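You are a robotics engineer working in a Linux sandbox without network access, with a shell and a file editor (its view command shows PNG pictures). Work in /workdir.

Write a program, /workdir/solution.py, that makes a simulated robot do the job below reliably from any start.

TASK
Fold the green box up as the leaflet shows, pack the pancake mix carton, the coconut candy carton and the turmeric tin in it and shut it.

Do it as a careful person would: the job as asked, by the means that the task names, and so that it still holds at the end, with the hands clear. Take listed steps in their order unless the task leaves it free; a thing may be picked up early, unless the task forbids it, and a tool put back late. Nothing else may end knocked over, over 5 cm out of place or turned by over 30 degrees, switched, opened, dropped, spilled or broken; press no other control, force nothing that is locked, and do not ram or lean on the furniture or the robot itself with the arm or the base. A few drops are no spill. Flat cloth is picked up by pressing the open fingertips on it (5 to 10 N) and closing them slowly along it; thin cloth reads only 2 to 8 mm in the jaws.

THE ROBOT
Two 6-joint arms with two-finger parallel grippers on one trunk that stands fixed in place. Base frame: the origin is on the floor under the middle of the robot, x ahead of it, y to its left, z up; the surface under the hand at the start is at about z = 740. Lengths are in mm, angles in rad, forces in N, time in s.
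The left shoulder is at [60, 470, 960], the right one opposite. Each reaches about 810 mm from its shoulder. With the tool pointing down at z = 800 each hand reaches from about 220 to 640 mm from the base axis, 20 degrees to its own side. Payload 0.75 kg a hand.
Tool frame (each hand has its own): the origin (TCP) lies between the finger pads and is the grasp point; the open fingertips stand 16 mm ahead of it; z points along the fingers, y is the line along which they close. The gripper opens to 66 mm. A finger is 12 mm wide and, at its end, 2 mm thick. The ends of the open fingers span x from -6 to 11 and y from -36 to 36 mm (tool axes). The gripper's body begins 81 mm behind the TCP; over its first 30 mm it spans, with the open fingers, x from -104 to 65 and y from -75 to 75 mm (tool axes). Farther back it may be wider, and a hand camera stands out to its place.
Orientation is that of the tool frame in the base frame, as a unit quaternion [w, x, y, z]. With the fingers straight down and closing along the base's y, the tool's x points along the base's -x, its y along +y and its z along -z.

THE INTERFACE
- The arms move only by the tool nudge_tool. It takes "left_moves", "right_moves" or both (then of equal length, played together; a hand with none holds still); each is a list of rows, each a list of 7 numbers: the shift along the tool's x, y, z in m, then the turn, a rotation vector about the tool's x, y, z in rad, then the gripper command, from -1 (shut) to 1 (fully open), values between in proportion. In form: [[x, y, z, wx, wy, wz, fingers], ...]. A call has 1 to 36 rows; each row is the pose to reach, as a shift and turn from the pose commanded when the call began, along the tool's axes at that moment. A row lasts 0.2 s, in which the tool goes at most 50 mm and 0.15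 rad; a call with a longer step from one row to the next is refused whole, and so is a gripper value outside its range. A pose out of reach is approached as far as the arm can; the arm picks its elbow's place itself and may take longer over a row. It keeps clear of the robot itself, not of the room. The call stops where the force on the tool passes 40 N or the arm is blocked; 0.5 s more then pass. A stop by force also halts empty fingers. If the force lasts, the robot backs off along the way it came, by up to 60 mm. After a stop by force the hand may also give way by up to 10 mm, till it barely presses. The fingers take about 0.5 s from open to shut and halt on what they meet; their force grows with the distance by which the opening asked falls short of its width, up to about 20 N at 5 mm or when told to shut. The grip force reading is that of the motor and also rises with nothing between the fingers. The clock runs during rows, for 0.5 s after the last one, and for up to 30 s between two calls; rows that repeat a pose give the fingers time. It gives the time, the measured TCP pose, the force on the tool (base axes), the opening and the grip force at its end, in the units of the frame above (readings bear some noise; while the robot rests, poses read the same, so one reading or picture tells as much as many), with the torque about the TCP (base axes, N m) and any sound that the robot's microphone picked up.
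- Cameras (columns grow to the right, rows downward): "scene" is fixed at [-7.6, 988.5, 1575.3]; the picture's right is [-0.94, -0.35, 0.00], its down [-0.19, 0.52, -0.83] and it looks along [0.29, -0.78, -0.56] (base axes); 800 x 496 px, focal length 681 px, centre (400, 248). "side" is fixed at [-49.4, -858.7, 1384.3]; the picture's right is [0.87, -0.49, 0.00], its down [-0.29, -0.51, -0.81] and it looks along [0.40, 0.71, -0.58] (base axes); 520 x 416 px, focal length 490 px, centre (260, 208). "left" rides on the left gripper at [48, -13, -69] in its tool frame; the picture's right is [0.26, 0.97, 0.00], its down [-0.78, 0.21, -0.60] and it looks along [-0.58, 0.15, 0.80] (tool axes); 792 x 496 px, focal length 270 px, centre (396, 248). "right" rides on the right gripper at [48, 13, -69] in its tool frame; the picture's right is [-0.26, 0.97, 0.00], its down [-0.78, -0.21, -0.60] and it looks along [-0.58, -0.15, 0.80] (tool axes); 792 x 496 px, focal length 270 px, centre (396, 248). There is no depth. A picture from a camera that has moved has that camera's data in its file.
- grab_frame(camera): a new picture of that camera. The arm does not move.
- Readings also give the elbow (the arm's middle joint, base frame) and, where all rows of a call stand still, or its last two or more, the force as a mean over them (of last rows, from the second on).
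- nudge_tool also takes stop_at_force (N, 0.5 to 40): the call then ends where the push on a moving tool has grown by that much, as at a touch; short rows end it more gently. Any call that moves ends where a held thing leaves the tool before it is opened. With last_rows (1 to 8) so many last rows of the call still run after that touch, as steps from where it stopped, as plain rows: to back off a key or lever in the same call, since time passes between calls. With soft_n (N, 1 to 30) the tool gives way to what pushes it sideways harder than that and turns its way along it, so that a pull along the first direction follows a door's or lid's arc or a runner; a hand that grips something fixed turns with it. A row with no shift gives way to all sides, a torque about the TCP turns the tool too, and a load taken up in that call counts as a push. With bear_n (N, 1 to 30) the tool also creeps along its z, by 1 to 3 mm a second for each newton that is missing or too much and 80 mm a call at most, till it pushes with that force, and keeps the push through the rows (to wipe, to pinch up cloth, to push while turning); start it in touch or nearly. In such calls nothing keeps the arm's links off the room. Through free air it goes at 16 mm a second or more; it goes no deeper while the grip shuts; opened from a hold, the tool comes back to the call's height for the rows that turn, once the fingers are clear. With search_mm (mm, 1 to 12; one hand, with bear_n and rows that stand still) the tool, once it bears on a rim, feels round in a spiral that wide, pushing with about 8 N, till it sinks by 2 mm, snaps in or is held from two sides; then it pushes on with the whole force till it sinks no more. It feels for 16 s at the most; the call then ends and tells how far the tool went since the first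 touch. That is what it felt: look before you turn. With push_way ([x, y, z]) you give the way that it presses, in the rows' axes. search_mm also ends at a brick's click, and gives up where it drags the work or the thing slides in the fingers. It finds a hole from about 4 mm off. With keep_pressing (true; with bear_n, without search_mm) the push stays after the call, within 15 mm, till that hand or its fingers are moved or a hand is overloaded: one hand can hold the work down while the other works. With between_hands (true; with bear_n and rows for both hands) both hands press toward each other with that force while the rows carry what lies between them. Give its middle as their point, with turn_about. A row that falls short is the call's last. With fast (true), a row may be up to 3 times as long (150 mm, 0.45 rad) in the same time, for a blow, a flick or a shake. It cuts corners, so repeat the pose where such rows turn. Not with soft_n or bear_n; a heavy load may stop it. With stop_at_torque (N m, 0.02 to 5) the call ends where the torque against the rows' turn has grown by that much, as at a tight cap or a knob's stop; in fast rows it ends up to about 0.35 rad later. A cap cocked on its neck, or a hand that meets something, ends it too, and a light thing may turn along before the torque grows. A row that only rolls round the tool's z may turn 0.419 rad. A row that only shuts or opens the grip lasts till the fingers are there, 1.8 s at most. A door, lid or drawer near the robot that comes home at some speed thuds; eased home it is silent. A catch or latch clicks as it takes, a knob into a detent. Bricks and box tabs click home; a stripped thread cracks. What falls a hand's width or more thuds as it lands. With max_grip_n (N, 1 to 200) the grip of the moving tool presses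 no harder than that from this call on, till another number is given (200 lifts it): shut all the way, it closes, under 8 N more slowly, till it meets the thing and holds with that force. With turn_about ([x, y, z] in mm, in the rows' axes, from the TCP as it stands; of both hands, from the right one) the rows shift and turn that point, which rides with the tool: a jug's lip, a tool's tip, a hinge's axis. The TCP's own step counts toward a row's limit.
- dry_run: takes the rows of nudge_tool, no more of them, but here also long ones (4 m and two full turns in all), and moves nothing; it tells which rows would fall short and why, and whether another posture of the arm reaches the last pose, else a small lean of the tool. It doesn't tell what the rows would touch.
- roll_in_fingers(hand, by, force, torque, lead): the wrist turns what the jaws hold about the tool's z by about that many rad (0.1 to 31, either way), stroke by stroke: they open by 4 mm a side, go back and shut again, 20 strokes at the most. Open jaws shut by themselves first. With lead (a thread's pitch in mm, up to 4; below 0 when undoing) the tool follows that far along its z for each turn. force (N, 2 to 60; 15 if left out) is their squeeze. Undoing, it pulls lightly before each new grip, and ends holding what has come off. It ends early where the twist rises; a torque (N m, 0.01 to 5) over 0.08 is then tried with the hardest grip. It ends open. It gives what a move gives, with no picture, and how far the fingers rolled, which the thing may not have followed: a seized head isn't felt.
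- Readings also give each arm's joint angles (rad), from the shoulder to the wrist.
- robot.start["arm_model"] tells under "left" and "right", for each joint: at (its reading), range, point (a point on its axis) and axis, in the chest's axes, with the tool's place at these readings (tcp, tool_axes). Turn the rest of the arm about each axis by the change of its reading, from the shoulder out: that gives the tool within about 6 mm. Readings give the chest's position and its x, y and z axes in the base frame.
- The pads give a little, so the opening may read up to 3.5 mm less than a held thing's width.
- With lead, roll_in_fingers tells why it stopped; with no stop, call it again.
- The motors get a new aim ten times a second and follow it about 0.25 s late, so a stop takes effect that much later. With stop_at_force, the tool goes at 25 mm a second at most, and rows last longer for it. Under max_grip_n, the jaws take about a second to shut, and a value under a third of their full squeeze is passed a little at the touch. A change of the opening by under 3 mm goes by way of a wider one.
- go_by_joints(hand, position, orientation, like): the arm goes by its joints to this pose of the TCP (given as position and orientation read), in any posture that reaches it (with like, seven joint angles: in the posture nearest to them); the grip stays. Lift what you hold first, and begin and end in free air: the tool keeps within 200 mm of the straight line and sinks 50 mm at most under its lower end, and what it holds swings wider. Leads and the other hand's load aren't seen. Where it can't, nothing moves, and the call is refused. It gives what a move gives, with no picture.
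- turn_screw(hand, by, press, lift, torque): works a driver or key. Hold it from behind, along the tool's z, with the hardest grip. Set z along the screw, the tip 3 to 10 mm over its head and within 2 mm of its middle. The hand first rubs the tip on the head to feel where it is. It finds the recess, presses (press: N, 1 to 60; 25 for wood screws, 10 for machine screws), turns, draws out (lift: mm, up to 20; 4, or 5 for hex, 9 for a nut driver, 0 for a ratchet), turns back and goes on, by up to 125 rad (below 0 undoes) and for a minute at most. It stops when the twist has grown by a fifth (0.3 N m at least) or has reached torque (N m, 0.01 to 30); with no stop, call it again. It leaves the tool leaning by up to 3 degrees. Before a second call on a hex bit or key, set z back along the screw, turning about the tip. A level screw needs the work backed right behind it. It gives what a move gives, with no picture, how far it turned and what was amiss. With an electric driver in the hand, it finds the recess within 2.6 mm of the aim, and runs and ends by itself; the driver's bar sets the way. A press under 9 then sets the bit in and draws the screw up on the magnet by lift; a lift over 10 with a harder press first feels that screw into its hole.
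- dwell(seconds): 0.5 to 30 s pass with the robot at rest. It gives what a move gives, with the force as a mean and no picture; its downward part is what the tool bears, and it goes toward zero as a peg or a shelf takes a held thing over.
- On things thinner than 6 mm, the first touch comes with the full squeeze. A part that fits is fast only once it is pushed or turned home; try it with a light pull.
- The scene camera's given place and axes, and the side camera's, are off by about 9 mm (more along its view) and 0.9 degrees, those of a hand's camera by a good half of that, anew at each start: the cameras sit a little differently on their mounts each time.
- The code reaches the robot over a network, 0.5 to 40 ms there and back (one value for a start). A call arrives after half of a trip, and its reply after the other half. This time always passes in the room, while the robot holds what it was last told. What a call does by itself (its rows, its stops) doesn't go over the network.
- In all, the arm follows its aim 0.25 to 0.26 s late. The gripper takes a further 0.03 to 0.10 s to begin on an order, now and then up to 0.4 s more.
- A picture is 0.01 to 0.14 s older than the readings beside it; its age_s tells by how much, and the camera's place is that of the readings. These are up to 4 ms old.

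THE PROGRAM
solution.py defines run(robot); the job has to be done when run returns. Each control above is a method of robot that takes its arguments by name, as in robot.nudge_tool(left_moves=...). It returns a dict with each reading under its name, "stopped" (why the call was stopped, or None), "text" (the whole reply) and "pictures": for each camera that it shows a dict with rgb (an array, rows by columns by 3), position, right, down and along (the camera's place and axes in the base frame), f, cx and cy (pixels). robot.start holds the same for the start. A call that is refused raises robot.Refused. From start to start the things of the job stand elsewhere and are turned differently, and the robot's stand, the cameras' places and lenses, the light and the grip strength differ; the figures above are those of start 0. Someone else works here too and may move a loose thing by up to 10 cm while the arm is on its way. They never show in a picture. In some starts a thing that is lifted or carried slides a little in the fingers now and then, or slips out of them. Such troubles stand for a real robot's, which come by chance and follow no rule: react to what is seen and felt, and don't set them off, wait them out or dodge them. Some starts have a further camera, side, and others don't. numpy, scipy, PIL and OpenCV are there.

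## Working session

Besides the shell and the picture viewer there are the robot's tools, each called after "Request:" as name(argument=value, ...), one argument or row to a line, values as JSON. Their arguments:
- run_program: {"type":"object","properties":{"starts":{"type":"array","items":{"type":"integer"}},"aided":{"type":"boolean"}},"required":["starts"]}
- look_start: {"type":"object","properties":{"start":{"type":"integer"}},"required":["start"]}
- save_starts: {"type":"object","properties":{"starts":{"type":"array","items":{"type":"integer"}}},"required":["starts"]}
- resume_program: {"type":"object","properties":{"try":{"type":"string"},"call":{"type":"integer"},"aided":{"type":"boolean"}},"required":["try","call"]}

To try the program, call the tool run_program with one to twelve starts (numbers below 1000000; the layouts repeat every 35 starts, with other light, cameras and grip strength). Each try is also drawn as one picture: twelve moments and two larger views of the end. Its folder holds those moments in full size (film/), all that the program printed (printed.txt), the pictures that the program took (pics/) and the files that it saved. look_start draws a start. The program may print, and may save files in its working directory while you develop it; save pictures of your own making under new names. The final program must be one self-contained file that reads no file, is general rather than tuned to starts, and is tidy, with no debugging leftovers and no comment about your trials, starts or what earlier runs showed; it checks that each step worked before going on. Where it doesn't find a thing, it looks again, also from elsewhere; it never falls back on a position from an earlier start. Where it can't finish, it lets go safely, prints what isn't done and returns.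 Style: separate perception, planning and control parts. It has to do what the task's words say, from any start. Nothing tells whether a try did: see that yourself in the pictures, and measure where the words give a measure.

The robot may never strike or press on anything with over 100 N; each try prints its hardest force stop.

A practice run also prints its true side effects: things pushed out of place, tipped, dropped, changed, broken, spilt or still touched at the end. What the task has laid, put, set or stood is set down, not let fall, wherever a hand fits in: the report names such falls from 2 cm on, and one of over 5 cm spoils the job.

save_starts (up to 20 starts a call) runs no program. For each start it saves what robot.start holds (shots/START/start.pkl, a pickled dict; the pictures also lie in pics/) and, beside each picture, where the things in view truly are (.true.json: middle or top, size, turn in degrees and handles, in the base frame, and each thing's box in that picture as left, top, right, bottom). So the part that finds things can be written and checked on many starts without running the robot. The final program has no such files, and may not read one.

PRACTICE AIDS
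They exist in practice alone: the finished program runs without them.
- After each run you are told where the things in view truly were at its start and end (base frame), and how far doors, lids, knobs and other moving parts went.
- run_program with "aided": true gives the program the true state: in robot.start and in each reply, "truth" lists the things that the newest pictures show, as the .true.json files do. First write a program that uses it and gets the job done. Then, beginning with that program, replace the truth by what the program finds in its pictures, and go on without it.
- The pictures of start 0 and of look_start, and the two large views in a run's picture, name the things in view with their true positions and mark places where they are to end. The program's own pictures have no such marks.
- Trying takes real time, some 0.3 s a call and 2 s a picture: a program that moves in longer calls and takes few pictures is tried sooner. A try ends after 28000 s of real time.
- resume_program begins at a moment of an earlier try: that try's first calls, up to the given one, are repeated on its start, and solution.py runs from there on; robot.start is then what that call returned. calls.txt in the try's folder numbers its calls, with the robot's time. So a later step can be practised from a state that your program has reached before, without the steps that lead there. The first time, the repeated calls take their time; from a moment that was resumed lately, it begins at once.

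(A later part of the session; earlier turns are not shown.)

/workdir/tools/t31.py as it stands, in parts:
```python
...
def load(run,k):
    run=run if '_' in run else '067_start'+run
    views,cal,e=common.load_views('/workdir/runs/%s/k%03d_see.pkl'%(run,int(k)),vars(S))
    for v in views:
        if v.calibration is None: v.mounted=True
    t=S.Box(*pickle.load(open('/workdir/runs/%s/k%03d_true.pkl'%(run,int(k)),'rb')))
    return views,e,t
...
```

Request:
run_program(
  starts=[80,90,39,43,49,52,57,62],
  aided=true,
)

```text
start 80: the program ran to its end; ended at 1201 s after 846 calls; force stops 0; side effects: none; picture: runs/074_start80/film.png
truly, at the start (base frame, mm): green box middle [437.0, 30.0, 741.0], turned -170.0 degrees; pancake mix carton middle [394.0, -430.0, 752.0], turned 175.0 degrees; green box inside top [438.0, 29.0, 743.0], turned -170.0 degrees; coconut candy carton middle [400.0, 307.0, 750.0], turned 4.0 degrees; turmeric tin middle [397.0, 486.0, 751.0], turned -83.0 degrees; green box right back ear middle [342.0, -110.0, 741.0], turned to 0.0 degrees (shut 90.0, open 0.0); green box right side middle [321.0, 10.0, 741.0], turned to 0.0 degrees (shut 90.0, open 0.0); green box back wall middle [458.0, -91.0, 741.0], turned to -0.0 degrees (shut 90.0, open 0.0); green box right lid wing middle [372.0, -229.0, 741.0], turned to 0.0 degrees (shut 90.0, open 0.0); green box lid middle [478.0, -208.0, 741.0], turned to 0.0 degrees (shut 90.0, open 0.0); green box inner wall middle [407.0, 210.0, 741.0], turned to -0.0 degrees (shut 90.0, open 0.0); green box wall top middle [412.0, 181.0, 741.0], turned to -0.0 degrees (shut 90.0, open 0.0); green box right front ear middle [300.0, 131.0, 741.0], turned to -0.0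 degrees (shut 90.0, open 0.0); green box front wall middle [417.0, 152.0, 741.0], turned to -0.0 degrees (shut 90.0, open 0.0); green box left back ear middle [574.0, -71.0, 741.0], turned to 0.0 degrees (shut 90.0, open 0.0); green box left side middle [554.0, 50.0, 741.0], turned to 0.0 degrees (shut 90.0, open 0.0)
truly, at the end (base frame, mm): green box inside top [397.0, 26.0, 743.0], turned 177.0 degrees; green box wall top middle [402.0, 121.0, 795.0], turned to 90.3 degrees (shut 90.0, open 0.0); green box front wall middle [402.0, 125.0, 768.0], turned to 89.5 degrees (shut 90.0, open 0.0); green box back wall middle [393.0, -69.0, 768.0], turned to 89.0 degrees (shut 90.0, open 0.0); green box right side middle [306.0, 32.0, 768.0], turned to 89.7 degrees (shut 90.0, open 0.0); green box lid middle [397.0, 22.0, 791.0], turned to 93.1 degrees (shut 90.0, open 0.0); green box right lid wing middle [313.0, 29.0, 770.0], turned to 98.2 degrees (shut 90.0, open 0.0); green box left side middle [489.0, 24.0, 768.0], turned to 89.5 degrees (shut 90.0, open 0.0)
truly, parts that move: green box right back ear turns from 90 (shut) to 0 (open) degrees: 0 at the start, -56.4 to 155.9 on the way, 89.6 at the end; green box right side turns from 90 (shut) to 0 (open) degrees: 0 at the start, 0 to 155.2 on the way, 89.7 at the end; green box back wall turns from 90 (shut) to 0 (open) degrees: -0 at the start, -2.1 to 90.5 on the way, 89 at the end; green box right lid wing turns from 90 (shut) to 0 (open) degrees: 0 at the start, 0 to 164.4 on the way, 98.2 at the end; green box lid turns from 90 (shut) to 0 (open) degrees: 0 at the start, -0.3 to 93.1 on the way, 93.1 at the end; green box inner wall turns from 90 (shut) to 0 (open) degrees: -0 at the start, -0.1 to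 109.8 on the way, 88.9 at the end; green box wall top turns from 90 (shut) to 0 (open) degrees: -0 at the start, -0 to 96.8 on the way, 90.3 at the end; green box right front ear turns from 90 (shut) to 0 (open) degrees: -0 at the start, -59.8 to 154.2 on the way, 89.6 at the end
END t1200 179 ['pancake mix carton', 'coconut candy carton', 'turmeric tin']

start 90: the program ran to its end; ended at 1185 s after 814 calls; force stops 0; side effects: none; picture: runs/074_start90/film.png
truly, at the start (base frame, mm): green box middle [425.0, 4.0, 741.0], turned 149.0 degrees; pancake mix carton middle [398.0, -441.0, 752.0], turned 137.0 degrees; green box inside top [424.0, 3.0, 743.0], turned 149.0 degrees; coconut candy carton middle [481.0, 448.0, 750.0], turned -55.0 degrees; turmeric tin middle [324.0, 377.0, 751.0], turned 142.0 degrees; green box right front ear middle [387.0, 170.0, 741.0], turned to -0.0 degrees (shut 90.0, open 0.0); green box inner wall middle [519.0, 160.0, 741.0], turned to -0.0 degrees (shut 90.0, open 0.0); green box wall top middle [504.0, 135.0, 741.0], turned to -0.0 degrees (shut 90.0, open 0.0); green box front wall middle [488.0, 110.0, 741.0], turned to -0.0 degrees (shut 90.0, open 0.0); green box right back ear middle [260.0, -39.0, 741.0], turned to 0.0 degrees (shut 90.0, open 0.0); green box right side middle [323.0, 66.0, 741.0], turned to 0.0 degrees (shut 90.0, open 0.0); green box back wall middle [361.0, -101.0, 741.0], turned to -0.0 degrees (shut 90.0, open 0.0); green box right lid wing middle [205.0, -149.0, 741.0], turned to 0.0 degrees (shut 90.0, open 0.0); green box lid middle [299.0, -202.0, 741.0], turned to 0.0 degrees (shut 90.0, open 0.0); green box left back ear middle [462.0, -162.0, 741.0],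 turned to 0.0 degrees (shut 90.0, open 0.0); green box left front ear middle [589.0, 48.0, 741.0], turned to -0.0 degrees (shut 90.0, open 0.0)
truly, at the end (base frame, mm): green box inside top [396.0, 41.0, 743.0], turned -180.0 degrees; green box wall top middle [395.0, 137.0, 795.0], turned to 88.9 degrees (shut 90.0, open 0.0); green box front wall middle [395.0, 140.0, 768.0], turned to 89.5 degrees (shut 90.0, open 0.0); green box inner wall middle [395.0, 133.0, 769.0], turned to 90.3 degrees (shut 90.0, open 0.0); green box back wall middle [397.0, -54.0, 768.0], turned to 88.7 degrees (shut 90.0, open 0.0); green box lid middle [396.0, 37.0, 791.0], turned to 93.4 degrees (shut 90.0, open 0.0); green box right side middle [304.0, 42.0, 768.0], turned to 90.1 degrees (shut 90.0, open 0.0); green box right lid wing middle [313.0, 39.0, 771.0], turned to 100.5 degrees (shut 90.0, open 0.0); green box left side middle [488.0, 44.0, 768.0], turned to 89.6 degrees (shut 90.0, open 0.0)
truly, parts that move: green box right front ear turns from 90 (shut) to 0 (open) degrees: -0 at the start, -51.6 to 153.7 on the way, 89.6 at the end; green box inner wall turns from 90 (shut) to 0 (open) degrees: -0 at the start, -0 to 109.5 on the way, 90.3 at the end; green box wall top turns from 90 (shut) to 0 (open) degrees: -0 at the start, -0 to 98.1 on the way, 88.9 at the end; green box front wall turns from 90 (shut) to 0 (open) degrees: -0 at the start, -0.1 to 90.8 on the way, 89.5 at the end; green box right back ear turns from 90 (shut) to 0 (open) degrees: 0 at the start, -60.5 to 157 on the way, 89.5 at the end; green box right side turns from 90 (shut) to 0 (open) degrees: 0 at the start, 0 to 155.3 on the way, 90.1 at the end; green box back wall turns from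 90 (shut) to 0 (open) degrees: -0 at the start, -1.9 to 90.6 on the way, 88.7 at the end; green box right lid wing turns from 90 (shut) to 0 (open) degrees: 0 at the start, -0.4 to 170 on the way, 100.5 at the end
END t1185 178 ['pancake mix carton', 'coconut candy carton', 'turmeric tin']

start 39: the program ran to its end; ended at 1216 s after 849 calls; force stops 0; side effects: none; picture: runs/074_start39/film.png
truly, at the start (base frame, mm): green box middle [423.0, 87.0, 741.0], turned -173.0 degrees; pancake mix carton middle [592.0, -499.0, 752.0], turned 161.0 degrees; green box inside top [423.0, 85.0, 743.0], turned -173.0 degrees; coconut candy carton middle [668.0, 226.0, 750.0], turned -174.0 degrees; turmeric tin middle [463.0, 376.0, 751.0], turned -68.0 degrees; green box right back ear middle [321.0, -49.0, 741.0], turned to 0.0 degrees (shut 90.0, open 0.0); green box right lid wing middle [346.0, -169.0, 741.0], turned to 0.0 degrees (shut 90.0, open 0.0); green box back wall middle [438.0, -35.0, 741.0], turned to -0.0 degrees (shut 90.0, open 0.0); green box lid middle [452.0, -152.0, 741.0], turned to 0.0 degrees (shut 90.0, open 0.0); green box front wall middle [408.0, 210.0, 741.0], turned to -0.0 degrees (shut 90.0, open 0.0); green box wall top middle [404.0, 239.0, 741.0], turned to -0.0 degrees (shut 90.0, open 0.0); green box right side middle [306.0, 73.0, 741.0], turned to 0.0 degrees (shut 90.0, open 0.0); green box inner wall middle [401.0, 268.0, 741.0], turned to -0.0 degrees (shut 90.0, open 0.0); green box right front ear middle [291.0, 194.0, 741.0], turned to -0.0 degrees (shut 90.0, open 0.0); green box left front ear middle [525.0, 223.0, 741.0], turned to -0.0 degrees (shut 90.0, open 0.0); green box lid flap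 middle [466.0, -265.0, 741.0], turned to 0.0 degrees (shut 90.0, open 0.0)
truly, at the end (base frame, mm): green box middle [399.0, 61.0, 741.0], turned 176.0 degrees; green box wall top middle [406.0, 155.0, 795.0], turned to 88.2 degrees (shut 90.0, open 0.0); green box lid flap middle [405.0, 146.0, 786.0], turned to 90.2 degrees (shut 90.0, open 0.0); green box front wall middle [406.0, 158.0, 768.0], turned to 89.5 degrees (shut 90.0, open 0.0); green box right lid wing middle [313.0, 65.0, 781.0], turned to 91.5 degrees (shut 90.0, open 0.0); green box lid middle [398.0, 54.0, 801.0], turned to 88.4 degrees (shut 90.0, open 0.0); green box right side middle [308.0, 68.0, 768.0], turned to 89.7 degrees (shut 90.0, open 0.0); green box left lid wing middle [482.0, 53.0, 781.0], turned to 101.1 degrees (shut 90.0, open 0.0); green box left side middle [491.0, 54.0, 768.0], turned to 89.1 degrees (shut 90.0, open 0.0); green box back wall middle [392.0, -36.0, 768.0], turned to 87.4 degrees (shut 90.0, open 0.0)
truly, parts that move: green box right back ear turns from 90 (shut) to 0 (open) degrees: 0 at the start, -55.3 to 155.8 on the way, 89.5 at the end; green box right lid wing turns from 90 (shut) to 0 (open) degrees: 0 at the start, -0.9 to 156.8 on the way, 91.5 at the end; green box back wall turns from 90 (shut) to 0 (open) degrees: -0 at the start, -2.2 to 90.5 on the way, 87.4 at the end; green box lid turns from 90 (shut) to 0 (open) degrees: 0 at the start, -0.3 to 88.7 on the way, 88.4 at the end; green box front wall turns from 90 (shut) to 0 (open) degrees: -0 at the start, -0.1 to 90.5 on the way, 89.5 at the end; green box wall top turns from 90 (shut) to 0 (open) degrees: -0 at the start, -0 to 98.3 on the way, 88.2 at the end; green box right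 side turns from 90 (shut) to 0 (open) degrees: 0 at the start, 0 to 153.8 on the way, 89.7 at the end; green box inner wall turns from 90 (shut) to 0 (open) degrees: -0 at the start, -0 to 110.1 on the way, 91 at the end
END t1215 176 ['pancake mix carton', 'coconut candy carton', 'turmeric tin']

start 43: the program ran to its end; ended at 1151 s after 775 calls; force stops 0; side effects: none; picture: runs/074_start43/film.png
truly, at the start (base frame, mm): green box middle [409.0, 0.0, 741.0], turned -172.0 degrees; pancake mix carton middle [355.0, -446.0, 752.0], turned 140.0 degrees; green box inside top [410.0, -2.0, 743.0], turned -172.0 degrees; coconut candy carton middle [418.0, 303.0, 750.0], turned 114.0 degrees; turmeric tin middle [301.0, 274.0, 751.0], turned 2.0 degrees; green box back wall middle [427.0, -122.0, 741.0], turned to -0.0 degrees (shut 90.0, open 0.0); green box right back ear middle [310.0, -138.0, 741.0], turned to 0.0 degrees (shut 90.0, open 0.0); green box lid middle [444.0, -239.0, 741.0], turned to 0.0 degrees (shut 90.0, open 0.0); green box left back ear middle [544.0, -104.0, 741.0], turned to 0.0 degrees (shut 90.0, open 0.0); green box right side middle [292.0, -17.0, 741.0], turned to 0.0 degrees (shut 90.0, open 0.0); green box right lid wing middle [338.0, -258.0, 741.0], turned to 0.0 degrees (shut 90.0, open 0.0); green box left lid wing middle [552.0, -227.0, 741.0], turned to 0.0 degrees (shut 90.0, open 0.0); green box left side middle [526.0, 17.0, 741.0], turned to 0.0 degrees (shut 90.0, open 0.0); green box right front ear middle [275.0, 104.0, 741.0], turned to -0.0 degrees (shut 90.0, open 0.0); green box wall top middle [387.0, 151.0, 741.0], turned to -0.0 degrees (shut 90.0, open 0.0); green box inner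 wall middle [383.0, 181.0, 741.0], turned to -0.0 degrees (shut 90.0, open 0.0)
truly, at the end (base frame, mm): green box inside top [392.0, 36.0, 743.0], turned 179.0 degrees; green box wall top middle [393.0, 131.0, 794.0], turned to 91.0 degrees (shut 90.0, open 0.0); green box front wall middle [394.0, 135.0, 768.0], turned to 89.5 degrees (shut 90.0, open 0.0); green box inner wall middle [393.0, 127.0, 768.0], turned to 88.2 degrees (shut 90.0, open 0.0); green box lid flap middle [393.0, 123.0, 766.0], turned to 86.6 degrees (shut 90.0, open 0.0); green box back wall middle [390.0, -59.0, 768.0], turned to 88.7 degrees (shut 90.0, open 0.0); green box lid middle [392.0, 32.0, 791.0], turned to 93.3 degrees (shut 90.0, open 0.0); green box right side middle [300.0, 39.0, 768.0], turned to 89.6 degrees (shut 90.0, open 0.0); green box right lid wing middle [307.0, 36.0, 770.0], turned to 94.9 degrees (shut 90.0, open 0.0); green box left lid wing middle [475.0, 33.0, 771.0], turned to 101.8 degrees (shut 90.0, open 0.0); green box left side middle [484.0, 36.0, 768.0], turned to 89.5 degrees (shut 90.0, open 0.0); leaflet middle [696.0, -173.0, 873.0], turned -90.0 degrees
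truly, parts that move: green box back wall turns from 90 (shut) to 0 (open) degrees: -0 at the start, -2.1 to 90.5 on the way, 88.7 at the end; green box right back ear turns from 90 (shut) to 0 (open) degrees: 0 at the start, -58.8 to 158.1 on the way, 89.7 at the end; green box lid turns from 90 (shut) to 0 (open) degrees: 0 at the start, -0.3 to 93.3 on the way, 93.3 at the end; green box left back ear turns from 90 (shut) to 0 (open) degrees: 0 at the start, -48.3 to 154.3 on the way, 89.5 at the end; green box right side turns from 90 (shut) to 0 (open) degrees: 0 at the start, 0 to 154.8 on the way, 89.6 at the end; green box right lid wing turns from 90 (shut) to 0 (open) degrees: 0 at the start, -0.1 to 161.3 on the way, 94.9 at the end; green box left lid wing turns from 90 (shut) to 0 (open) degrees: 0 at the start, 0 to 172 on the way, 101.8 at the end; green box left side turns from 90 (shut) to 0 (open) degrees: 0 at the start, 0 to 153.4 on the way, 89.5 at the end
END t1151 179 ['pancake mix carton', 'coconut candy carton', 'turmeric tin']

start 49: the program ran to its end; ended at 1380 s after 896 calls; force stops 2, the hardest at 47 N; side effects: none; picture: runs/074_start49/film.png
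truly, at the start (base frame, mm): green box middle [380.0, 100.0, 741.0], turned -163.0 degrees; pancake mix carton middle [574.0, -426.0, 752.0], turned 113.0 degrees; green box inside top [380.0, 98.0, 743.0], turned -163.0 degrees; coconut candy carton middle [648.0, 350.0, 750.0], turned -150.0 degrees; turmeric tin middle [323.0, 487.0, 751.0], turned 120.0 degrees; green box right back ear middle [302.0, -52.0, 741.0], turned to 0.0 degrees (shut 90.0, open 0.0); green box right lid wing middle [347.0, -166.0, 741.0], turned to 0.0 degrees (shut 90.0, open 0.0); green box right side middle [267.0, 66.0, 741.0], turned to 0.0 degrees (shut 90.0, open 0.0); green box back wall middle [415.0, -18.0, 741.0], turned to -0.0 degrees (shut 90.0, open 0.0); green box lid middle [449.0, -131.0, 741.0], turned to 0.0 degrees (shut 90.0, open 0.0); green box left front ear middle [457.0, 251.0, 741.0], turned to -0.0 degrees (shut 90.0, open 0.0); green box inner wall middle [327.0, 274.0, 741.0], turned to -0.0 degrees (shut 90.0, open 0.0); green box wall top middle [336.0, 246.0, 741.0], turned to -0.0 degrees (shut 90.0, open 0.0); green box front wall middle [344.0, 218.0, 741.0], turned to -0.0 degrees (shut 90.0, open 0.0); green box right front ear middle [231.0, 183.0, 741.0], turned to -0.0 degrees (shut 90.0, open 0.0); green box left back ear middle [528.0, 16.0, 741.0], turned to 0.0 degrees (shut 90.0, open 0.0)
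truly, at the end (base frame, mm): green box middle [409.0, 36.0, 741.0], turned 175.0 degrees; pancake mix carton middle [369.0, 34.0, 755.0], turned 84.0 degrees; green box wall top middle [417.0, 129.0, 795.0], turned to 87.0 degrees (shut 90.0, open 0.0); green box lid flap middle [416.0, 120.0, 786.0], turned to 90.2 degrees (shut 90.0, open 0.0); green box front wall middle [417.0, 132.0, 768.0], turned to 89.5 degrees (shut 90.0, open 0.0); green box inner wall middle [416.0, 125.0, 769.0], turned to 92.2 degrees (shut 90.0, open 0.0); green box back wall middle [401.0, -62.0, 768.0], turned to 87.4 degrees (shut 90.0, open 0.0); green box right lid wing middle [325.0, 40.0, 781.0], turned to 98.4 degrees (shut 90.0, open 0.0); green box right side middle [318.0, 43.0, 768.0], turned to 89.1 degrees (shut 90.0, open 0.0); green box lid middle [409.0, 28.0, 801.0], turned to 88.4 degrees (shut 90.0, open 0.0); green box left side middle [501.0, 28.0, 768.0], turned to 89.1 degrees (shut 90.0, open 0.0)
truly, parts that move: green box right back ear turns from 90 (shut) to 0 (open) degrees: 0 at the start, -43.7 to 155.2 on the way, 89.4 at the end; green box right lid wing turns from 90 (shut) to 0 (open) degrees: 0 at the start, 0 to 167.9 on the way, 98.4 at the end; green box right side turns from 90 (shut) to 0 (open) degrees: 0 at the start, 0 to 150.7 on the way, 89.1 at the end; green box back wall turns from 90 (shut) to 0 (open) degrees: -0 at the start, -2 to 90.5 on the way, 87.4 at the end; green box lid turns from 90 (shut) to 0 (open) degrees: 0 at the start, -0.3 to 88.7 on the way, 88.4 at the end; green box left front ear turns from 90 (shut) to 0 (open) degrees: -0 at the start, -59.2 to 156 on the way, 89.6 at the end; green box inner wall turns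 from 90 (shut) to 0 (open) degrees: -0 at the start, -0 to 110.7 on the way, 92.2 at the end; green box wall top turns from 90 (shut) to 0 (open) degrees: -0 at the start, -0 to 97.5 on the way, 87 at the end
END t1380 175 ['pancake mix carton', 'coconut candy carton', 'turmeric tin']

start 52: the program ran to its end; ended at 1169 s after 800 calls; force stops 0; side effects: none; picture: runs/074_start52/film.png
truly, at the start (base frame, mm): green box middle [405.0, 33.0, 741.0], turned 160.0 degrees; pancake mix carton middle [598.0, -418.0, 752.0], turned -155.0 degrees; green box inside top [405.0, 31.0, 743.0], turned 160.0 degrees; coconut candy carton middle [623.0, 266.0, 750.0], turned -16.0 degrees; turmeric tin middle [380.0, 323.0, 751.0], turned -118.0 degrees; green box right front ear middle [337.0, 188.0, 741.0], turned to -0.0 degrees (shut 90.0, open 0.0); green box back wall middle [363.0, -83.0, 741.0], turned to -0.0 degrees (shut 90.0, open 0.0); green box lid middle [322.0, -194.0, 741.0], turned to 0.0 degrees (shut 90.0, open 0.0); green box inner wall middle [468.0, 204.0, 741.0], turned to -0.0 degrees (shut 90.0, open 0.0); green box wall top middle [458.0, 177.0, 741.0], turned to -0.0 degrees (shut 90.0, open 0.0); green box front wall middle [448.0, 148.0, 741.0], turned to -0.0 degrees (shut 90.0, open 0.0); green box right back ear middle [252.0, -42.0, 741.0], turned to 0.0 degrees (shut 90.0, open 0.0); green box right lid wing middle [220.0, -160.0, 741.0], turned to 0.0 degrees (shut 90.0, open 0.0); green box left back ear middle [474.0, -123.0, 741.0], turned to 0.0 degrees (shut 90.0, open 0.0); green box left lid wing middle [422.0, -234.0, 741.0], turned to 0.0 degrees (shut 90.0, open 0.0); green box right side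 middle [294.0, 73.0, 741.0], turned to 0.0 degrees (shut 90.0, open 0.0)
truly, at the end (base frame, mm): green box inside top [392.0, 32.0, 743.0], turned 180.0 degrees; green box wall top middle [392.0, 127.0, 795.0], turned to 89.4 degrees (shut 90.0, open 0.0); green box front wall middle [392.0, 130.0, 768.0], turned to 89.5 degrees (shut 90.0, open 0.0); green box inner wall middle [392.0, 123.0, 768.0], turned to 89.8 degrees (shut 90.0, open 0.0); green box back wall middle [392.0, -64.0, 768.0], turned to 87.9 degrees (shut 90.0, open 0.0); green box lid middle [392.0, 27.0, 791.0], turned to 94.2 degrees (shut 90.0, open 0.0); green box right side middle [301.0, 34.0, 768.0], turned to 89.8 degrees (shut 90.0, open 0.0); green box right lid wing middle [308.0, 30.0, 770.0], turned to 98.8 degrees (shut 90.0, open 0.0); green box left lid wing middle [475.0, 29.0, 771.0], turned to 101.6 degrees (shut 90.0, open 0.0); green box left side middle [484.0, 33.0, 768.0], turned to 89.6 degrees (shut 90.0, open 0.0)
truly, parts that move: green box right front ear turns from 90 (shut) to 0 (open) degrees: -0 at the start, -51.7 to 152.8 on the way, 89.6 at the end; green box back wall turns from 90 (shut) to 0 (open) degrees: -0 at the start, -1.9 to 90.5 on the way, 87.9 at the end; green box lid turns from 90 (shut) to 0 (open) degrees: 0 at the start, -0.3 to 94.2 on the way, 94.2 at the end; green box inner wall turns from 90 (shut) to 0 (open) degrees: -0 at the start, -0 to 109.4 on the way, 89.8 at the end; green box wall top turns from 90 (shut) to 0 (open) degrees: -0 at the start, -0 to 97.9 on the way, 89.4 at the end; green box front wall turns from 90 (shut) to 0 (open) degrees: -0 at the start, -0.1 to 90.5 on the way, 89.5 at the end; green box right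 back ear turns from 90 (shut) to 0 (open) degrees: 0 at the start, -58.8 to 153.8 on the way, 89.5 at the end; green box right lid wing turns from 90 (shut) to 0 (open) degrees: 0 at the start, -0.2 to 167.2 on the way, 98.8 at the end
END t1169 178 ['pancake mix carton', 'coconut candy carton', 'turmeric tin']

start 57: the program ran to its end; ended at 1582 s after 1160 calls; force stops 1, the hardest at 40 N; side effects: none; picture: runs/074_start57/film.png
truly, at the start (base frame, mm): green box middle [425.0, 172.0, 741.0], turned 153.0 degrees; pancake mix carton middle [355.0, -324.0, 752.0], turned -16.0 degrees; green box inside top [424.0, 171.0, 743.0], turned 153.0 degrees; coconut candy carton middle [627.0, 473.0, 750.0], turned -50.0 degrees; turmeric tin middle [439.0, 517.0, 751.0], turned -95.0 degrees; green box right front ear middle [376.0, 335.0, 741.0], turned to -0.0 degrees (shut 90.0, open 0.0); green box lid middle [315.0, -43.0, 741.0], turned to 0.0 degrees (shut 90.0, open 0.0); green box right lid wing middle [217.0, 4.0, 741.0], turned to 0.0 degrees (shut 90.0, open 0.0); green box back wall middle [369.0, 62.0, 741.0], turned to -0.0 degrees (shut 90.0, open 0.0); green box right back ear middle [264.0, 117.0, 741.0], turned to 0.0 degrees (shut 90.0, open 0.0); green box inner wall middle [509.0, 334.0, 741.0], turned to -0.0 degrees (shut 90.0, open 0.0); green box lid flap middle [263.0, -143.0, 741.0], turned to 0.0 degrees (shut 90.0, open 0.0); green box wall top middle [495.0, 308.0, 741.0], turned to -0.0 degrees (shut 90.0, open 0.0); green box left lid wing middle [409.0, -95.0, 741.0], turned to 0.0 degrees (shut 90.0, open 0.0); green box front wall middle [482.0, 282.0, 741.0], turned to -0.0 degrees (shut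 90.0, open 0.0); green box right side middle [320.0, 226.0, 741.0], turned to 0.0 degrees (shut 90.0, open 0.0)
truly, at the end (base frame, mm): green box middle [384.0, 94.0, 741.0], turned 180.0 degrees; pancake mix carton middle [347.0, 99.0, 755.0], turned -91.0 degrees; green box inside top [384.0, 92.0, 743.0], turned 180.0 degrees; coconut candy carton middle [425.0, 129.0, 753.0], turned -90.0 degrees; turmeric tin middle [416.0, 52.0, 754.0], turned -94.0 degrees; green box lid flap middle [383.0, -122.0, 959.0], turned to 49.2 degrees (shut 90.0, open 0.0); green box wall top middle [384.0, 187.0, 795.0], turned to 85.5 degrees (shut 90.0, open 0.0); green box front wall middle [384.0, 190.0, 768.0], turned to 89.5 degrees (shut 90.0, open 0.0); green box inner wall middle [384.0, 183.0, 769.0], turned to 93.7 degrees (shut 90.0, open 0.0); green box lid middle [383.0, -86.0, 858.0], turned to 18.9 degrees (shut 90.0, open 0.0); green box right lid wing middle [301.0, -69.0, 871.0], turned to 101.2 degrees (shut 90.0, open 0.0); green box right side middle [292.0, 94.0, 768.0], turned to 89.0 degrees (shut 90.0, open 0.0); green box left lid wing middle [466.0, -70.0, 871.0], turned to 101.4 degrees (shut 90.0, open 0.0); green box left side middle [476.0, 93.0, 768.0], turned to 89.0 degrees (shut 90.0, open 0.0); green box back wall middle [384.0, -23.0, 760.0], turned to 42.6 degrees (shut 90.0, open 0.0); green box right back ear middle [321.0, -1.0, 768.0], turned to 88.0 degrees (shut 90.0, open 0.0)
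truly, parts that move: green box right front ear turns from 90 (shut) to 0 (open) degrees: -0 at the start, -50.7 to 153.2 on the way, 89.6 at the end; green box lid turns from 90 (shut) to 0 (open) degrees: 0 at the start, -0.3 to 78.8 on the way, 18.9 at the end; green box right lid wing turns from 90 (shut) to 0 (open) degrees: 0 at the start, -0.4 to 172 on the way, 101.2 at the end; green box back wall turns from 90 (shut) to 0 (open) degrees: -0 at the start, -2.4 to 91.3 on the way, 42.6 at the end; green box right back ear turns from 90 (shut) to 0 (open) degrees: 0 at the start, -59.2 to 154 on the way, 88 at the end; green box inner wall turns from 90 (shut) to 0 (open) degrees: -0 at the start, -0 to 107.8 on the way, 93.7 at the end; green box lid flap turns from 90 (shut) to 0 (open) degrees: 0 at the start, -4.1 to 107.8 on the way, 49.2 at the end; green box wall top turns from 90 (shut) to 0 (open) degrees: -0 at the start, -0 to 97.2 on the way, 85.5 at the end
END t1582 60 ['pancake mix carton', 'coconut candy carton', 'turmeric tin']

start 62: the program ran to its end; ended at 1256 s after 846 calls; force stops 1, the hardest at 40 N; side effects: none; picture: runs/074_start62/film.png
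truly, at the start (base frame, mm): green box middle [395.0, 79.0, 741.0], turned -171.0 degrees; pancake mix carton middle [410.0, -476.0, 752.0], turned 58.0 degrees; green box inside top [395.0, 77.0, 743.0], turned -171.0 degrees; coconut candy carton middle [553.0, 379.0, 750.0], turned 55.0 degrees; turmeric tin middle [286.0, 320.0, 751.0], turned -81.0 degrees; green box right back ear middle [298.0, -61.0, 741.0], turned to 0.0 degrees (shut 90.0, open 0.0); green box back wall middle [415.0, -43.0, 741.0], turned to -0.0 degrees (shut 90.0, open 0.0); green box right side middle [278.0, 59.0, 741.0], turned to 0.0 degrees (shut 90.0, open 0.0); green box right lid wing middle [328.0, -180.0, 741.0], turned to 0.0 degrees (shut 90.0, open 0.0); green box lid middle [434.0, -160.0, 741.0], turned to 0.0 degrees (shut 90.0, open 0.0); green box left back ear middle [531.0, -23.0, 741.0], turned to 0.0 degrees (shut 90.0, open 0.0); green box right front ear middle [259.0, 180.0, 741.0], turned to -0.0 degrees (shut 90.0, open 0.0); green box front wall middle [375.0, 200.0, 741.0], turned to -0.0 degrees (shut 90.0, open 0.0); green box wall top middle [370.0, 230.0, 741.0], turned to -0.0 degrees (shut 90.0, open 0.0); green box left side middle [511.0, 98.0, 741.0], turned to 0.0 degrees (shut 90.0, open 0.0); green box left lid wing middle [541.0, -146.0, 741.0], turned to 0.0 degrees (shut 90.0, open 0.0)
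truly, at the end (base frame, mm): green box inside top [386.0, 28.0, 743.0], turned 177.0 degrees; green box wall top middle [390.0, 123.0, 795.0], turned to 89.8 degrees (shut 90.0, open 0.0); green box front wall middle [390.0, 126.0, 768.0], turned to 89.5 degrees (shut 90.0, open 0.0); green box inner wall middle [390.0, 119.0, 768.0], turned to 89.5 degrees (shut 90.0, open 0.0); green box back wall middle [381.0, -67.0, 768.0], turned to 89.9 degrees (shut 90.0, open 0.0); green box lid middle [386.0, 25.0, 791.0], turned to 92.2 degrees (shut 90.0, open 0.0); green box right side middle [294.0, 34.0, 768.0], turned to 89.7 degrees (shut 90.0, open 0.0); green box left side middle [477.0, 25.0, 768.0], turned to 89.5 degrees (shut 90.0, open 0.0)
truly, parts that move: green box right back ear turns from 90 (shut) to 0 (open) degrees: 0 at the start, -52.9 to 155.4 on the way, 89.6 at the end; green box back wall turns from 90 (shut) to 0 (open) degrees: -0 at the start, -1.9 to 90.5 on the way, 89.9 at the end; green box right side turns from 90 (shut) to 0 (open) degrees: 0 at the start, 0 to 153.1 on the way, 89.7 at the end; green box right lid wing turns from 90 (shut) to 0 (open) degrees: 0 at the start, -2.9 to 159.8 on the way, 94.1 at the end; green box lid turns from 90 (shut) to 0 (open) degrees: 0 at the start, -0.5 to 92.2 on the way, 92.2 at the end; green box left back ear turns from 90 (shut) to 0 (open) degrees: 0 at the start, -50.4 to 155.5 on the way, 89.6 at the end; green box right front ear turns from 90 (shut) to 0 (open) degrees: -0 at the start, -49.8 to 155 on the way, 89.6 at the end; green box front wall turns from 90 (shut) to 0 (open) degrees: -0 at the start, -0.1 to 90.5 on the way, 89.5 at the end
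END t1255 183 ['pancake mix carton', 'coconut candy carton', 'turmeric tin']
```

```bash
cd /workdir; awk 'NR%25==1' tmp/load.txt | cut -c1-70; for s in 39 49; do echo "#### $s"; grep -E "^pancake|^coconut|^turmeri|  spot" runs/074_start$s/log.txt | tail -9 | cut -c1-100 | paste -sd' ' ; awk '/plan tucking/{p=1} p' runs/074_start$s/log.txt | grep -E "^left|^tuck|^shut|^end|SEE|Trouble|stopped" | cut -c1-190 | tail -12; done
```

```text
04:37:48 0.54 414 565272 51580 148290 13398342
04:41:59 0.52 2016 570832 51580 149978 13441119
04:46:09 0.23 2020 576004 51580 151864 13483509
04:50:20 0.30 2022 581672 51580 153666 13525906
04:54:30 0.23 2044 586193 51580 155429 13569532
04:58:40 0.18 2040 590213 51580 157305 13613420
05:02:51 0.63 2056 594949 51580 159204 13656634
05:07:01 0.49 2089 604639 51580 161116 13694710
05:11:12 0.91 2093 613558 51580 163734 13728147
05:15:23 0.72 1502 622426 51580 166435 13763251
05:19:33 0.47 650 628035 51580 168054 13806013
05:23:44 0.31 639 631564 51580 169827 13849314
05:27:55 0.10 411 634360 51580 171352 13894811
#### 39
  spot pancake [13. -2.] 0.65 pancake right width 54.2 32.9 [350.  37.]   spot pancake [ 2. 15.] 0.63   spot coconut [20.  3.] 0.53 coconut left width 44.1 33.4 [423.  69.]   spot coconut [-3. -2.] 0.16   spot turmeri [2. 1.] 0.54 turmeri left width 51.6 32.9 [422. -13.]   spot turmeri [0. 3.] 0.41
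tuck [89, 68, 62, 92, 102] [397.  46.] 179 {'left': [[-182.0, 113.0], [-133.0, 118.0]], 'right': [[-36.0, 73.0], [13.0, 47.0]]} [[3.0, 1.0], [0.0, 2.0]]
tuck [88, 74, 64, 92, 102] [397.  46.] 179 {'left': [[-185.0, 96.0], [-137.0, 109.0]], 'right': [[-36.0, 73.0], [14.0, 47.0]]} [[4.0, -0.0], [-0.0, 1.0]]
tuck [86, 77, 80, 92, 102] [397.  35.] 179 {'left': [[-182.0, 85.0], [-145.0, 108.0]], 'right': [[-46.0, 72.0], [3.0, 46.0]]} [[1.0, -0.0], [0.0, 1.0]]
tuck [86, 76, 115, 92, 102] [397.  35.] 179 {'left': [[-167.0, 85.0], [-141.0, 113.0]], 'right': [[-46.0, 72.0], [4.0, 46.0]]} [[-4.0, 1.0], [2.0, 5.0]]
tuck [86, 78, 114, 92, 102] [397.  35.] 179 {'left': [[-167.0, 67.0], [-145.0, 96.0]], 'right': [[-46.0, 71.0], [4.0, 46.0]]} [[-2.0, 2.0], [1.0, 1.0]]
tuck [87, 85, 102, 92, 101] [396.  34.] 180 {'left': [[-177.0, 52.0], [-154.0, 75.0]], 'right': [[-47.0, 71.0], [3.0, 45.0]]} [[-2.0, 1.0], [2.0, 1.0]]
shut [87, 86, 91, 92, 101] [394.  67.] 176 {'left': [[-196.0, 61.0], [-131.0, 71.0]], 'right': [[-13.0, 70.0], [36.0, 44.0]]} [[-2.0, 1.0], [0.0, 1.0]]
shut [87, 88, 90, 92, 101] [394.  67.] 176 {'left': [[-196.0, 54.0], [-131.0, 63.0]], 'right': [[-13.0, 70.0], [36.0, 44.0]]} [[-2.0, 5.0], [1.0, 1.0]]
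shut [87, 89, 90, 92, 101] [396.  65.] 176 {'left': [[-195.0, 52.0], [-130.0, 62.0]], 'right': [[-15.0, 70.0], [34.0, 44.0]]} [[-7.0, 24.0], [0.0, 1.0]]
shut [87, 89, 90, 92, 101] [396.  64.] 176 {'left': [[-195.0, 52.0], [-131.0, 62.0]], 'right': [[-16.0, 70.0], [33.0, 44.0]]} [[-7.0, 28.0], [0.0, 0.0]]
end [87, 88, 90, 92, 101] [395.  65.] 177 {'left': [[-203.0, 74.0], [-137.0, 83.0]], 'right': [[-18.0, 136.0], [31.0, 109.0]]} [[-1.0, -2.0], [0.0, -2.0]]
  SEE k64  [-1.   0.5] -0.4 back 87:+0 lid 88:+0
#### 49
  spot pancake [-1. -7.] 1.0   spot coconut [4. 4.] 0.61 coconut left width 44.1 32.7 [426.  63.]   spot coconut [-0.  7.] 0.63   spot turmeri [2. 2.] 0.77 turmeri left width 51.4 32.3 [423. -17.]   spot turmeri [ 2. -2.] 0.78 turmeri left width 51.4 33.1 [423. -17.]   spot turmeri [-2.  1.] 0.64
tuck [86, 70, 66, 99, 102] [402.  49.] 174 {'left': [[-176.0, 118.0], [-127.0, 123.0]], 'right': [[-29.0, 69.0], [20.0, 44.0]]} [[3.0, 1.0], [1.0, 1.0]]
tuck [86, 76, 66, 99, 102] [402.  49.] 175 {'left': [[-181.0, 101.0], [-133.0, 113.0]], 'right': [[-29.0, 69.0], [20.0, 44.0]]} [[2.0, 1.0], [1.0, 1.0]]
tuck [86, 78, 69, 99, 102] [402.  34.] 175 {'left': [[-185.0, 89.0], [-146.0, 111.0]], 'right': [[-44.0, 68.0], [6.0, 43.0]]} [[1.0, 0.0], [1.0, 1.0]]
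tuck [86, 78, 102, 99, 102] [402.  32.] 175 {'left': [[-176.0, 85.0], [-149.0, 111.0]], 'right': [[-45.0, 68.0], [4.0, 43.0]]} [[-5.0, 1.0], [3.0, 3.0]]
tuck [87, 84, 98, 99, 101] [403.  30.] 175 {'left': [[-179.0, 67.0], [-157.0, 95.0]], 'right': [[-47.0, 67.0], [3.0, 42.0]]} [[-4.0, 2.0], [2.0, 2.0]]
tuck [87, 85, 93, 99, 101] [404.  29.] 174 {'left': [[-181.0, 61.0], [-158.0, 81.0]], 'right': [[-47.0, 67.0], [3.0, 42.0]]} [[-3.0, -3.0], [3.0, 2.0]]
shut [87, 86, 92, 99, 101] [404.  29.] 174 {'left': [[-230.0, 73.0], [-167.0, 81.0]], 'right': [[-47.0, 66.0], [2.0, 41.0]]} [[-2.0, 0.0], [1.0, 1.0]]
shut [87, 89, 90, 99, 101] [404.  29.] 174 {'left': [[-233.0, 59.0], [-170.0, 67.0]], 'right': [[-47.0, 66.0], [2.0, 41.0]]} [[-2.0, 13.0], [1.0, 1.0]]
shut [87, 89, 90, 99, 101] [404.  29.] 174 {'left': [[-233.0, 57.0], [-169.0, 67.0]], 'right': [[-47.0, 66.0], [2.0, 41.0]]} [[-9.0, 34.0], [2.0, 1.0]]
shut [87, 89, 90, 99, 101] [404.  29.] 174 {'left': [[-234.0, 57.0], [-169.0, 67.0]], 'right': [[-47.0, 66.0], [2.0, 41.0]]} [[-9.0, 32.0], [2.0, 1.0]]
end [87, 88, 90, 98, 101] [407.  32.] 174 {'left': [[-229.0, 89.0], [-164.0, 98.0]], 'right': [[-48.0, 128.0], [1.0, 101.0]]} [[-0.0, -2.0], [0.0, -3.0]]
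  SEE k68  [-1.5  0.4] 0.8 back 87:+0 lid 88:-1
```

```bash
cd /workdir; awk '/plan raising the lid/{p=1} p' runs/074_start57/log.txt | grep -v "misfit\|  plan" | cut -c1-200 | head -64; grep -h "Trouble\|stopped: .*limit" runs/074_start{49,57,62}/log.txt | cut -c1-140
```

```text
  SEE k69  [1.3 0.4] -0.4 lid 6:+1
pinched w1.9 [0, 4, 55, 102, 102] [398.  29.] 179 {'left': [[-119.0, 29.0], [-119.0, 29.0]], 'right': [[242.0, 26.0], [243.0, 25.0]]} [[2.0, 18.0], [-3.0, 1.0]]
lifted w1.9 [57, 24, 39, 102, 102] [397.  28.] 178 {'left': [[-119.0, 29.0], [-119.0, 29.0]], 'right': [[52.0, 237.0], [54.0, 238.0]]} [[1.0, 20.0], [4.0, -8.0]]
  SEE k70  [1.  1.1] 0.4 back 21:-0
rest [21, 15, 48, 102, 102] [397.  28.] 178 {'left': [[-119.0, 29.0], [-119.0, 29.0]], 'right': [[156.0, 225.0], [196.0, 227.0]]} [[2.0, 19.0], [0.0, -1.0]]
pushed [21, 44, 48, 102, 102] [397.  28.] 178 {'left': [[-119.0, 29.0], [-119.0, 29.0]], 'right': [[41.0, 151.0], [41.0, 151.0]]} [[1.0, 19.0], [2.0, 0.0]]
backstop [46, 45, 48, 102, 102] [397.  29.] 178 {'left': [[-199.0, 36.0], [-199.0, 36.0]], 'right': [[40.0, 152.0], [40.0, 152.0]]} [[0.0, 0.0], [3.0, 0.0]]
righting [41, 59, 49, 102, 102] [398.  23.] 178 {'left': [[-197.0, 39.0], [-197.0, 39.0]], 'right': [[35.0, 84.0], [35.0, 84.0]]} [[-4.0, 0.0], [3.0, 3.0]]
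righting [40, 42, 49, 102, 102] [398.  21.] 178 {'left': [[-198.0, 39.0], [-198.0, 39.0]], 'right': [[50.0, 48.0], [50.0, 48.0]]} [[-4.0, 1.0], [0.0, 1.0]]
righting [40, 42, 49, 102, 102] [398.  21.] 177 {'left': [[-197.0, 40.0], [-197.0, 40.0]], 'right': [[47.0, 30.0], [47.0, 30.0]]} [[-3.0, 1.0], [2.0, 1.0]]
righting [51, 35, 49, 102, 102] [399.  21.] 177 {'left': [[-197.0, 40.0], [-197.0, 40.0]], 'right': [[32.0, 33.0], [32.0, 33.0]]} [[-3.0, 0.0], [6.0, 3.0]]
righting [75, 24, 49, 102, 102] [399.  21.] 177 {'left': [[-196.0, 40.0], [-196.0, 40.0]], 'right': [[14.0, 38.0], [14.0, 38.0]]} [[-4.0, 1.0], [6.0, 2.0]]
righting [90, 24, 49, 102, 102] [401.  22.] 178 {'left': [[-196.0, 40.0], [-196.0, 40.0]], 'right': [[2.0, 40.0], [2.0, 40.0]]} [[-11.0, 5.0], [14.0, 3.0]]
righting [90, 24, 49, 102, 102] [397.  20.] 176 {'left': [[-198.0, 40.0], [-198.0, 40.0]], 'right': [[1.0, 46.0], [1.0, 46.0]]} [[-4.0, 0.0], [-0.0, -4.0]]
righting [89, 25, 49, 102, 102] [397.  17.] 176 {'left': [[-200.0, 40.0], [-200.0, 40.0]], 'right': [[-1.0, 63.0], [-1.0, 63.0]]} [[-3.0, 0.0], [0.0, -0.0]]
righting [90, 24, 49, 102, 102] [401.  19.] 177 {'left': [[-202.0, 39.0], [-202.0, 39.0]], 'right': [[-7.0, 80.0], [-0.0, 73.0]]} [[-10.0, 3.0], [9.0, -2.0]]
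righting [91, 24, 49, 102, 102] [407.  24.] 178 {'left': [[-202.0, 38.0], [-202.0, 38.0]], 'right': [[-13.0, 96.0], [10.0, 74.0]]} [[-17.0, 2.0], [19.0, 3.0]]
righting [91, 24, 49, 102, 102] [416.  29.] -179 {'left': [[-203.0, 37.0], [-203.0, 37.0]], 'right': [[-15.0, 100.0], [28.0, 71.0]]} [[-23.0, 4.0], [29.0, 10.0]]
righting [91, 24, 49, 102, 102] [423.  32.] -175 {'left': [[-201.0, 36.0], [-201.0, 36.0]], 'right': [[-5.0, 75.0], [42.0, 51.0]]} [[-22.0, 5.0], [30.0, 4.0]]
righting [91, 24, 49, 102, 102] [422.  32.] -176 {'left': [[-201.0, 36.0], [-201.0, 36.0]], 'right': [[-4.0, 72.0], [42.0, 48.0]]} [[-22.0, 6.0], [26.0, 4.0]]
left [83, 28, 49, 102, 102] [394.  75.] 177 {'left': [[-202.0, 37.0], [-202.0, 37.0]], 'right': [[3.0, 72.0], [53.0, 46.0]]} [[2.0, -3.0], [3.0, 1.0]]
  SEE k71 BAD [0.3 6.8] -0.3 lid 28:+0 flap 49:-51
Trouble with shutting the box: the lid does not stand as the flap needs it
  SEE k72  [0.3 1. ] -0.0 back 42:+4 lid 19:-6 ~flap 49:+13
STATE t1275 [393.  77.] 178 {'front': 88, 'top': 90, 'inner': 90, 'back': 46, 'lid': 13, 'flap': 62, 'ns': 91, 'nfe': 88, 'nbe': 88, 'nw': 103, 'fs': 91, 'ffe': 88, 'fbe': 88, 'fw': 105}
  SEE k73  [0.8 0.3] -0.2 ~flap 49:+13
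  SEE k74  [-0.2  1.6] -0.0 ~flap 49:+13
STATE t1294 [387.  31.] -179 {'front': 88, 'top': 90, 'inner': 90, 'back': 46, 'lid': 13, 'flap': 62, 'ns': 91, 'nfe': 88, 'nbe': 88, 'nw': 103, 'fs': 91, 'ffe': 88, 'fbe': 88, 'fw': 105}
  SEE k75 BAD [-0.3  0.8] -0.1 lid 18:-9 ~flap 49:+13
rest [41, 18, 49, 101, 102] [387.  32.] -179 {'left': [[-113.0, 29.0], [-113.0, 29.0]], 'right': [[284.0, 140.0], [347.0, 140.0]]} [[1.0, 18.0], [-1.0, 1.0]]
pushed [56, 30, 49, 101, 102] [387.  32.] -179 {'left': [[-113.0, 29.0], [-113.0, 29.0]], 'right': [[41.0, 151.0], [41.0, 151.0]]} [[0.0, 18.0], [2.0, 0.0]]
backstop [57, 29, 49, 101, 102] [387.  32.] -179 {'left': [[-201.0, 39.0], [-201.0, 39.0]], 'right': [[39.0, 151.0], [39.0, 151.0]]} [[2.0, -2.0], [1.0, 1.0]]
righting [58, 29, 49, 101, 102] [388.  27.] 180 {'left': [[-197.0, 38.0], [-197.0, 38.0]], 'right': [[33.0, 84.0], [33.0, 84.0]]} [[-4.0, 3.0], [0.0, -0.0]]
righting [53, 26, 49, 101, 102] [389.  26.] 180 {'left': [[-197.0, 37.0], [-197.0, 37.0]], 'right': [[50.0, 49.0], [50.0, 49.0]]} [[-2.0, 1.0], [-1.0, 1.0]]
righting [53, 25, 49, 101, 102] [389.  26.] 180 {'left': [[-197.0, 37.0], [-197.0, 37.0]], 'right': [[47.0, 28.0], [47.0, 28.0]]} [[-1.0, 2.0], [1.0, 1.0]]
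righting [59, 26, 49, 101, 102] [389.  26.] 180 {'left': [[-197.0, 37.0], [-197.0, 37.0]], 'right': [[29.0, 32.0], [29.0, 32.0]]} [[-3.0, 1.0], [3.0, 1.0]]
righting [78, 23, 49, 101, 102] [389.  25.] 180 {'left': [[-198.0, 37.0], [-198.0, 37.0]], 'right': [[10.0, 37.0], [10.0, 37.0]]} [[-5.0, 1.0], [5.0, 0.0]]
righting [90, 23, 49, 101, 102] [391.  27.] -179 {'left': [[-196.0, 37.0], [-196.0, 37.0]], 'right': [[2.0, 40.0], [2.0, 40.0]]} [[-8.0, 4.0], [12.0, -0.0]]
righting [90, 24, 49, 101, 102] [389.  24.] 179 {'left': [[-199.0, 37.0], [-199.0, 37.0]], 'right': [[1.0, 50.0], [1.0, 50.0]]} [[-2.0, 0.0], [-0.0, -4.0]]
righting [90, 26, 49, 101, 102] [389.  23.] 179 {'left': [[-200.0, 37.0], [-200.0, 37.0]], 'right': [[-2.0, 66.0], [-2.0, 66.0]]} [[-2.0, 1.0], [-1.0, 0.0]]
righting [90, 25, 49, 101, 102] [393.  24.] -179 {'left': [[-201.0, 36.0], [-201.0, 36.0]], 'right': [[-7.0, 82.0], [-1.0, 77.0]]} [[-7.0, 0.0], [7.0, -1.0]]
righting [91, 24, 49, 101, 102] [398.  29.] -178 {'left': [[-202.0, 35.0], [-202.0, 35.0]], 'right': [[-14.0, 101.0], [9.0, 78.0]]} [[-16.0, 2.0], [17.0, 3.0]]
righting [91, 24, 49, 101, 102] [407.  33.] -174 {'left': [[-203.0, 34.0], [-203.0, 34.0]], 'right': [[-15.0, 100.0], [28.0, 71.0]]} [[-20.0, 4.0], [27.0, 9.0]]
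righting [91, 24, 49, 101, 102] [413.  37.] -171 {'left': [[-200.0, 34.0], [-200.0, 34.0]], 'right': [[-3.0, 75.0], [43.0, 51.0]]} [[-18.0, 4.0], [25.0, 5.0]]
righting [91, 24, 49, 101, 102] [412.  37.] -171 {'left': [[-200.0, 34.0], [-200.0, 34.0]], 'right': [[-2.0, 70.0], [44.0, 46.0]]} [[-18.0, 3.0], [23.0, 4.0]]
left [86, 28, 49, 101, 102] [384.  77.] 180 {'left': [[-206.0, 39.0], [-206.0, 39.0]], 'right': [[0.0, 70.0], [50.0, 45.0]]} [[1.0, -2.0], [3.0, 0.0]]
  SEE k76 BAD [-0.3  1.9] 0.4 lid 28:+1 flap 49:-51
Trouble with shutting the box: the lid does not stand as the flap needs it
  SEE k77  [0.6 0.8] 0.3 back 43:+4 lid 19:-6 ~flap 49:+13
STATE t1350 [383.  85.] -179 {'front': 88, 'top': 90, 'inner': 90, 'back': 46, 'lid': 13, 'flap': 62, 'ns': 91, 'nfe': 88, 'nbe': 88, 'nw': 103, 'fs': 91, 'ffe': 88, 'fbe': 88, 'fw': 105}
  SEE k78  [1.2 0.8] 0.2 ~flap 49:+13
  SEE k79  [-0.3  1.6] 0.4 ~flap 49:+13
STATE t1369 [389.  31.] -180 {'front': 88, 'top': 90, 'inner': 90, 'back': 46, 'lid': 13, 'flap': 62, 'ns': 91, 'nfe': 88, 'nbe': 88, 'nw': 103, 'fs': 91, 'ffe': 88, 'fbe': 88, 'fw': 105}
  SEE k80 BAD [-0.6  1.1] 0.3 lid 18:-9 ~flap 49:+13
rest [41, 18, 49, 101, 102] [389.  32.] 180 {'left': [[-114.0, 29.0], [-114.0, 29.0]], 'right': [[286.0, 139.0], [348.0, 139.0]]} [[-2.0, 18.0], [0.0, 0.0]]
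pushed [57, 29, 49, 101, 102] [389.  31.] 180 {'left': [[-115.0, 29.0], [-115.0, 29.0]], 'right': [[40.0, 150.0], [40.0, 150.0]]} [[-0.0, 21.0], [3.0, 1.0]]
backstop [57, 29, 49, 101, 102] [389.  31.] 180 {'left': [[-200.0, 38.0], [-200.0, 38.0]], 'right': [[38.0, 150.0], [38.0, 150.0]]} [[-2.0, 1.0], [1.0, 1.0]]
righting [58, 29, 49, 101, 102] [389.  27.] 180 {'left': [[-197.0, 38.0], [-197.0, 38.0]], 'right': [[33.0, 85.0], [33.0, 85.0]]} [[-2.0, 3.0], [1.0, 1.0]]
righting [53, 25, 49, 101, 102] [390.  26.] 180 {'left': [[-197.0, 38.0], [-197.0, 38.0]], 'right': [[49.0, 47.0], [49.0, 47.0]]} [[-3.0, 2.0], [-1.0, 3.0]]
righting [53, 25, 49, 101, 102] [390.  25.] 180 {'left': [[-198.0, 38.0], [-198.0, 38.0]], 'right': [[45.0, 30.0], [45.0, 30.0]]} [[-2.0, 3.0], [2.0, 1.0]]
righting [59, 26, 49, 101, 102] [389.  25.] 180 {'left': [[-197.0, 38.0], [-197.0, 38.0]], 'right': [[29.0, 31.0], [29.0, 31.0]]} [[-3.0, 1.0], [2.0, 1.0]]
righting [79, 24, 49, 101, 102] [389.  24.] 180 {'left': [[-198.0, 38.0], [-198.0, 38.0]], 'right': [[10.0, 37.0], [10.0, 37.0]]} [[-3.0, 1.0], [4.0, 0.0]]
righting [90, 24, 49, 101, 102] [392.  26.] -179 {'left': [[-197.0, 38.0], [-197.0, 38.0]], 'right': [[2.0, 38.0], [2.0, 38.0]]} [[-10.0, 5.0], [15.0, 2.0]]
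righting [90, 24, 49, 101, 102] [389.  24.] 179 {'left': [[-198.0, 38.0], [-198.0, 38.0]], 'right': [[0.0, 48.0], [0.0, 48.0]]} [[-5.0, 1.0], [2.0, -4.0]]
Trouble with folding the near side: a pose was out of reach
stopped: stopped in row 4 (right hand): the force on the tool passed its limit at 47 N (the readings are from after the stop); the commanded
Trouble with placing the box: stopped in row 4 (right hand): the force on the tool passed its limit at 47 N (the readings are from after the
stopped: stopped in row 3 (left hand): the force on the tool passed its limit at 45 N (the readings are from after the stop); the commanded 
Trouble with folding the near side: stopped in row 3 (left hand): the force on the tool passed its limit at 45 N (the readings are from afte
stopped: stopped in row 1 (left hand): the force on the tool passed its limit at 40 N (the readings are from after the stop); the commanded 
Trouble with folding the far wing: stopped in row 1 (left hand): the force on the tool passed its limit at 40 N (the readings are from after
Trouble with shutting the box: the lid does not stand as the flap needs it
Trouble with shutting the box: the lid does not stand as the flap needs it
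Trouble with shutting the box: the lid does not stand as the flap needs it
Trouble with shutting the box: the lid does not stand as the flap needs it
Trouble with shutting the box: the lid does not stand as the flap needs it
stopped: stopped in row 15 (left hand): the force on the tool passed its limit at 40 N (the readings are from after the stop); the commanded
Trouble with creasing the lid: stopped in row 15 (left hand): the force on the tool passed its limit at 40 N (the readings are from after th
```

```bash
cd /workdir; python3 - <<'E'
import pickle,glob,cv2,numpy as np
ims=[]
for s in (39,49,57,80,43,62):
    fs=sorted(glob.glob(f'runs/074_start{s}/k*_spot.pkl'))
    f=fs[-1]
    d=pickle.load(open(f,'rb')); im=cv2.imdecode(d['views'][0]['rgb'],1)[70:490,150:650]
    cv2.putText(im,f[9:21],(5,20),0,.7,(0,0,255),2); ims.append(im)
cv2.imwrite('tmp/v.png',np.vstack([np.hstack(ims[:3]),np.hstack(ims[3:6])]))
E
```

```text
(no output)
```

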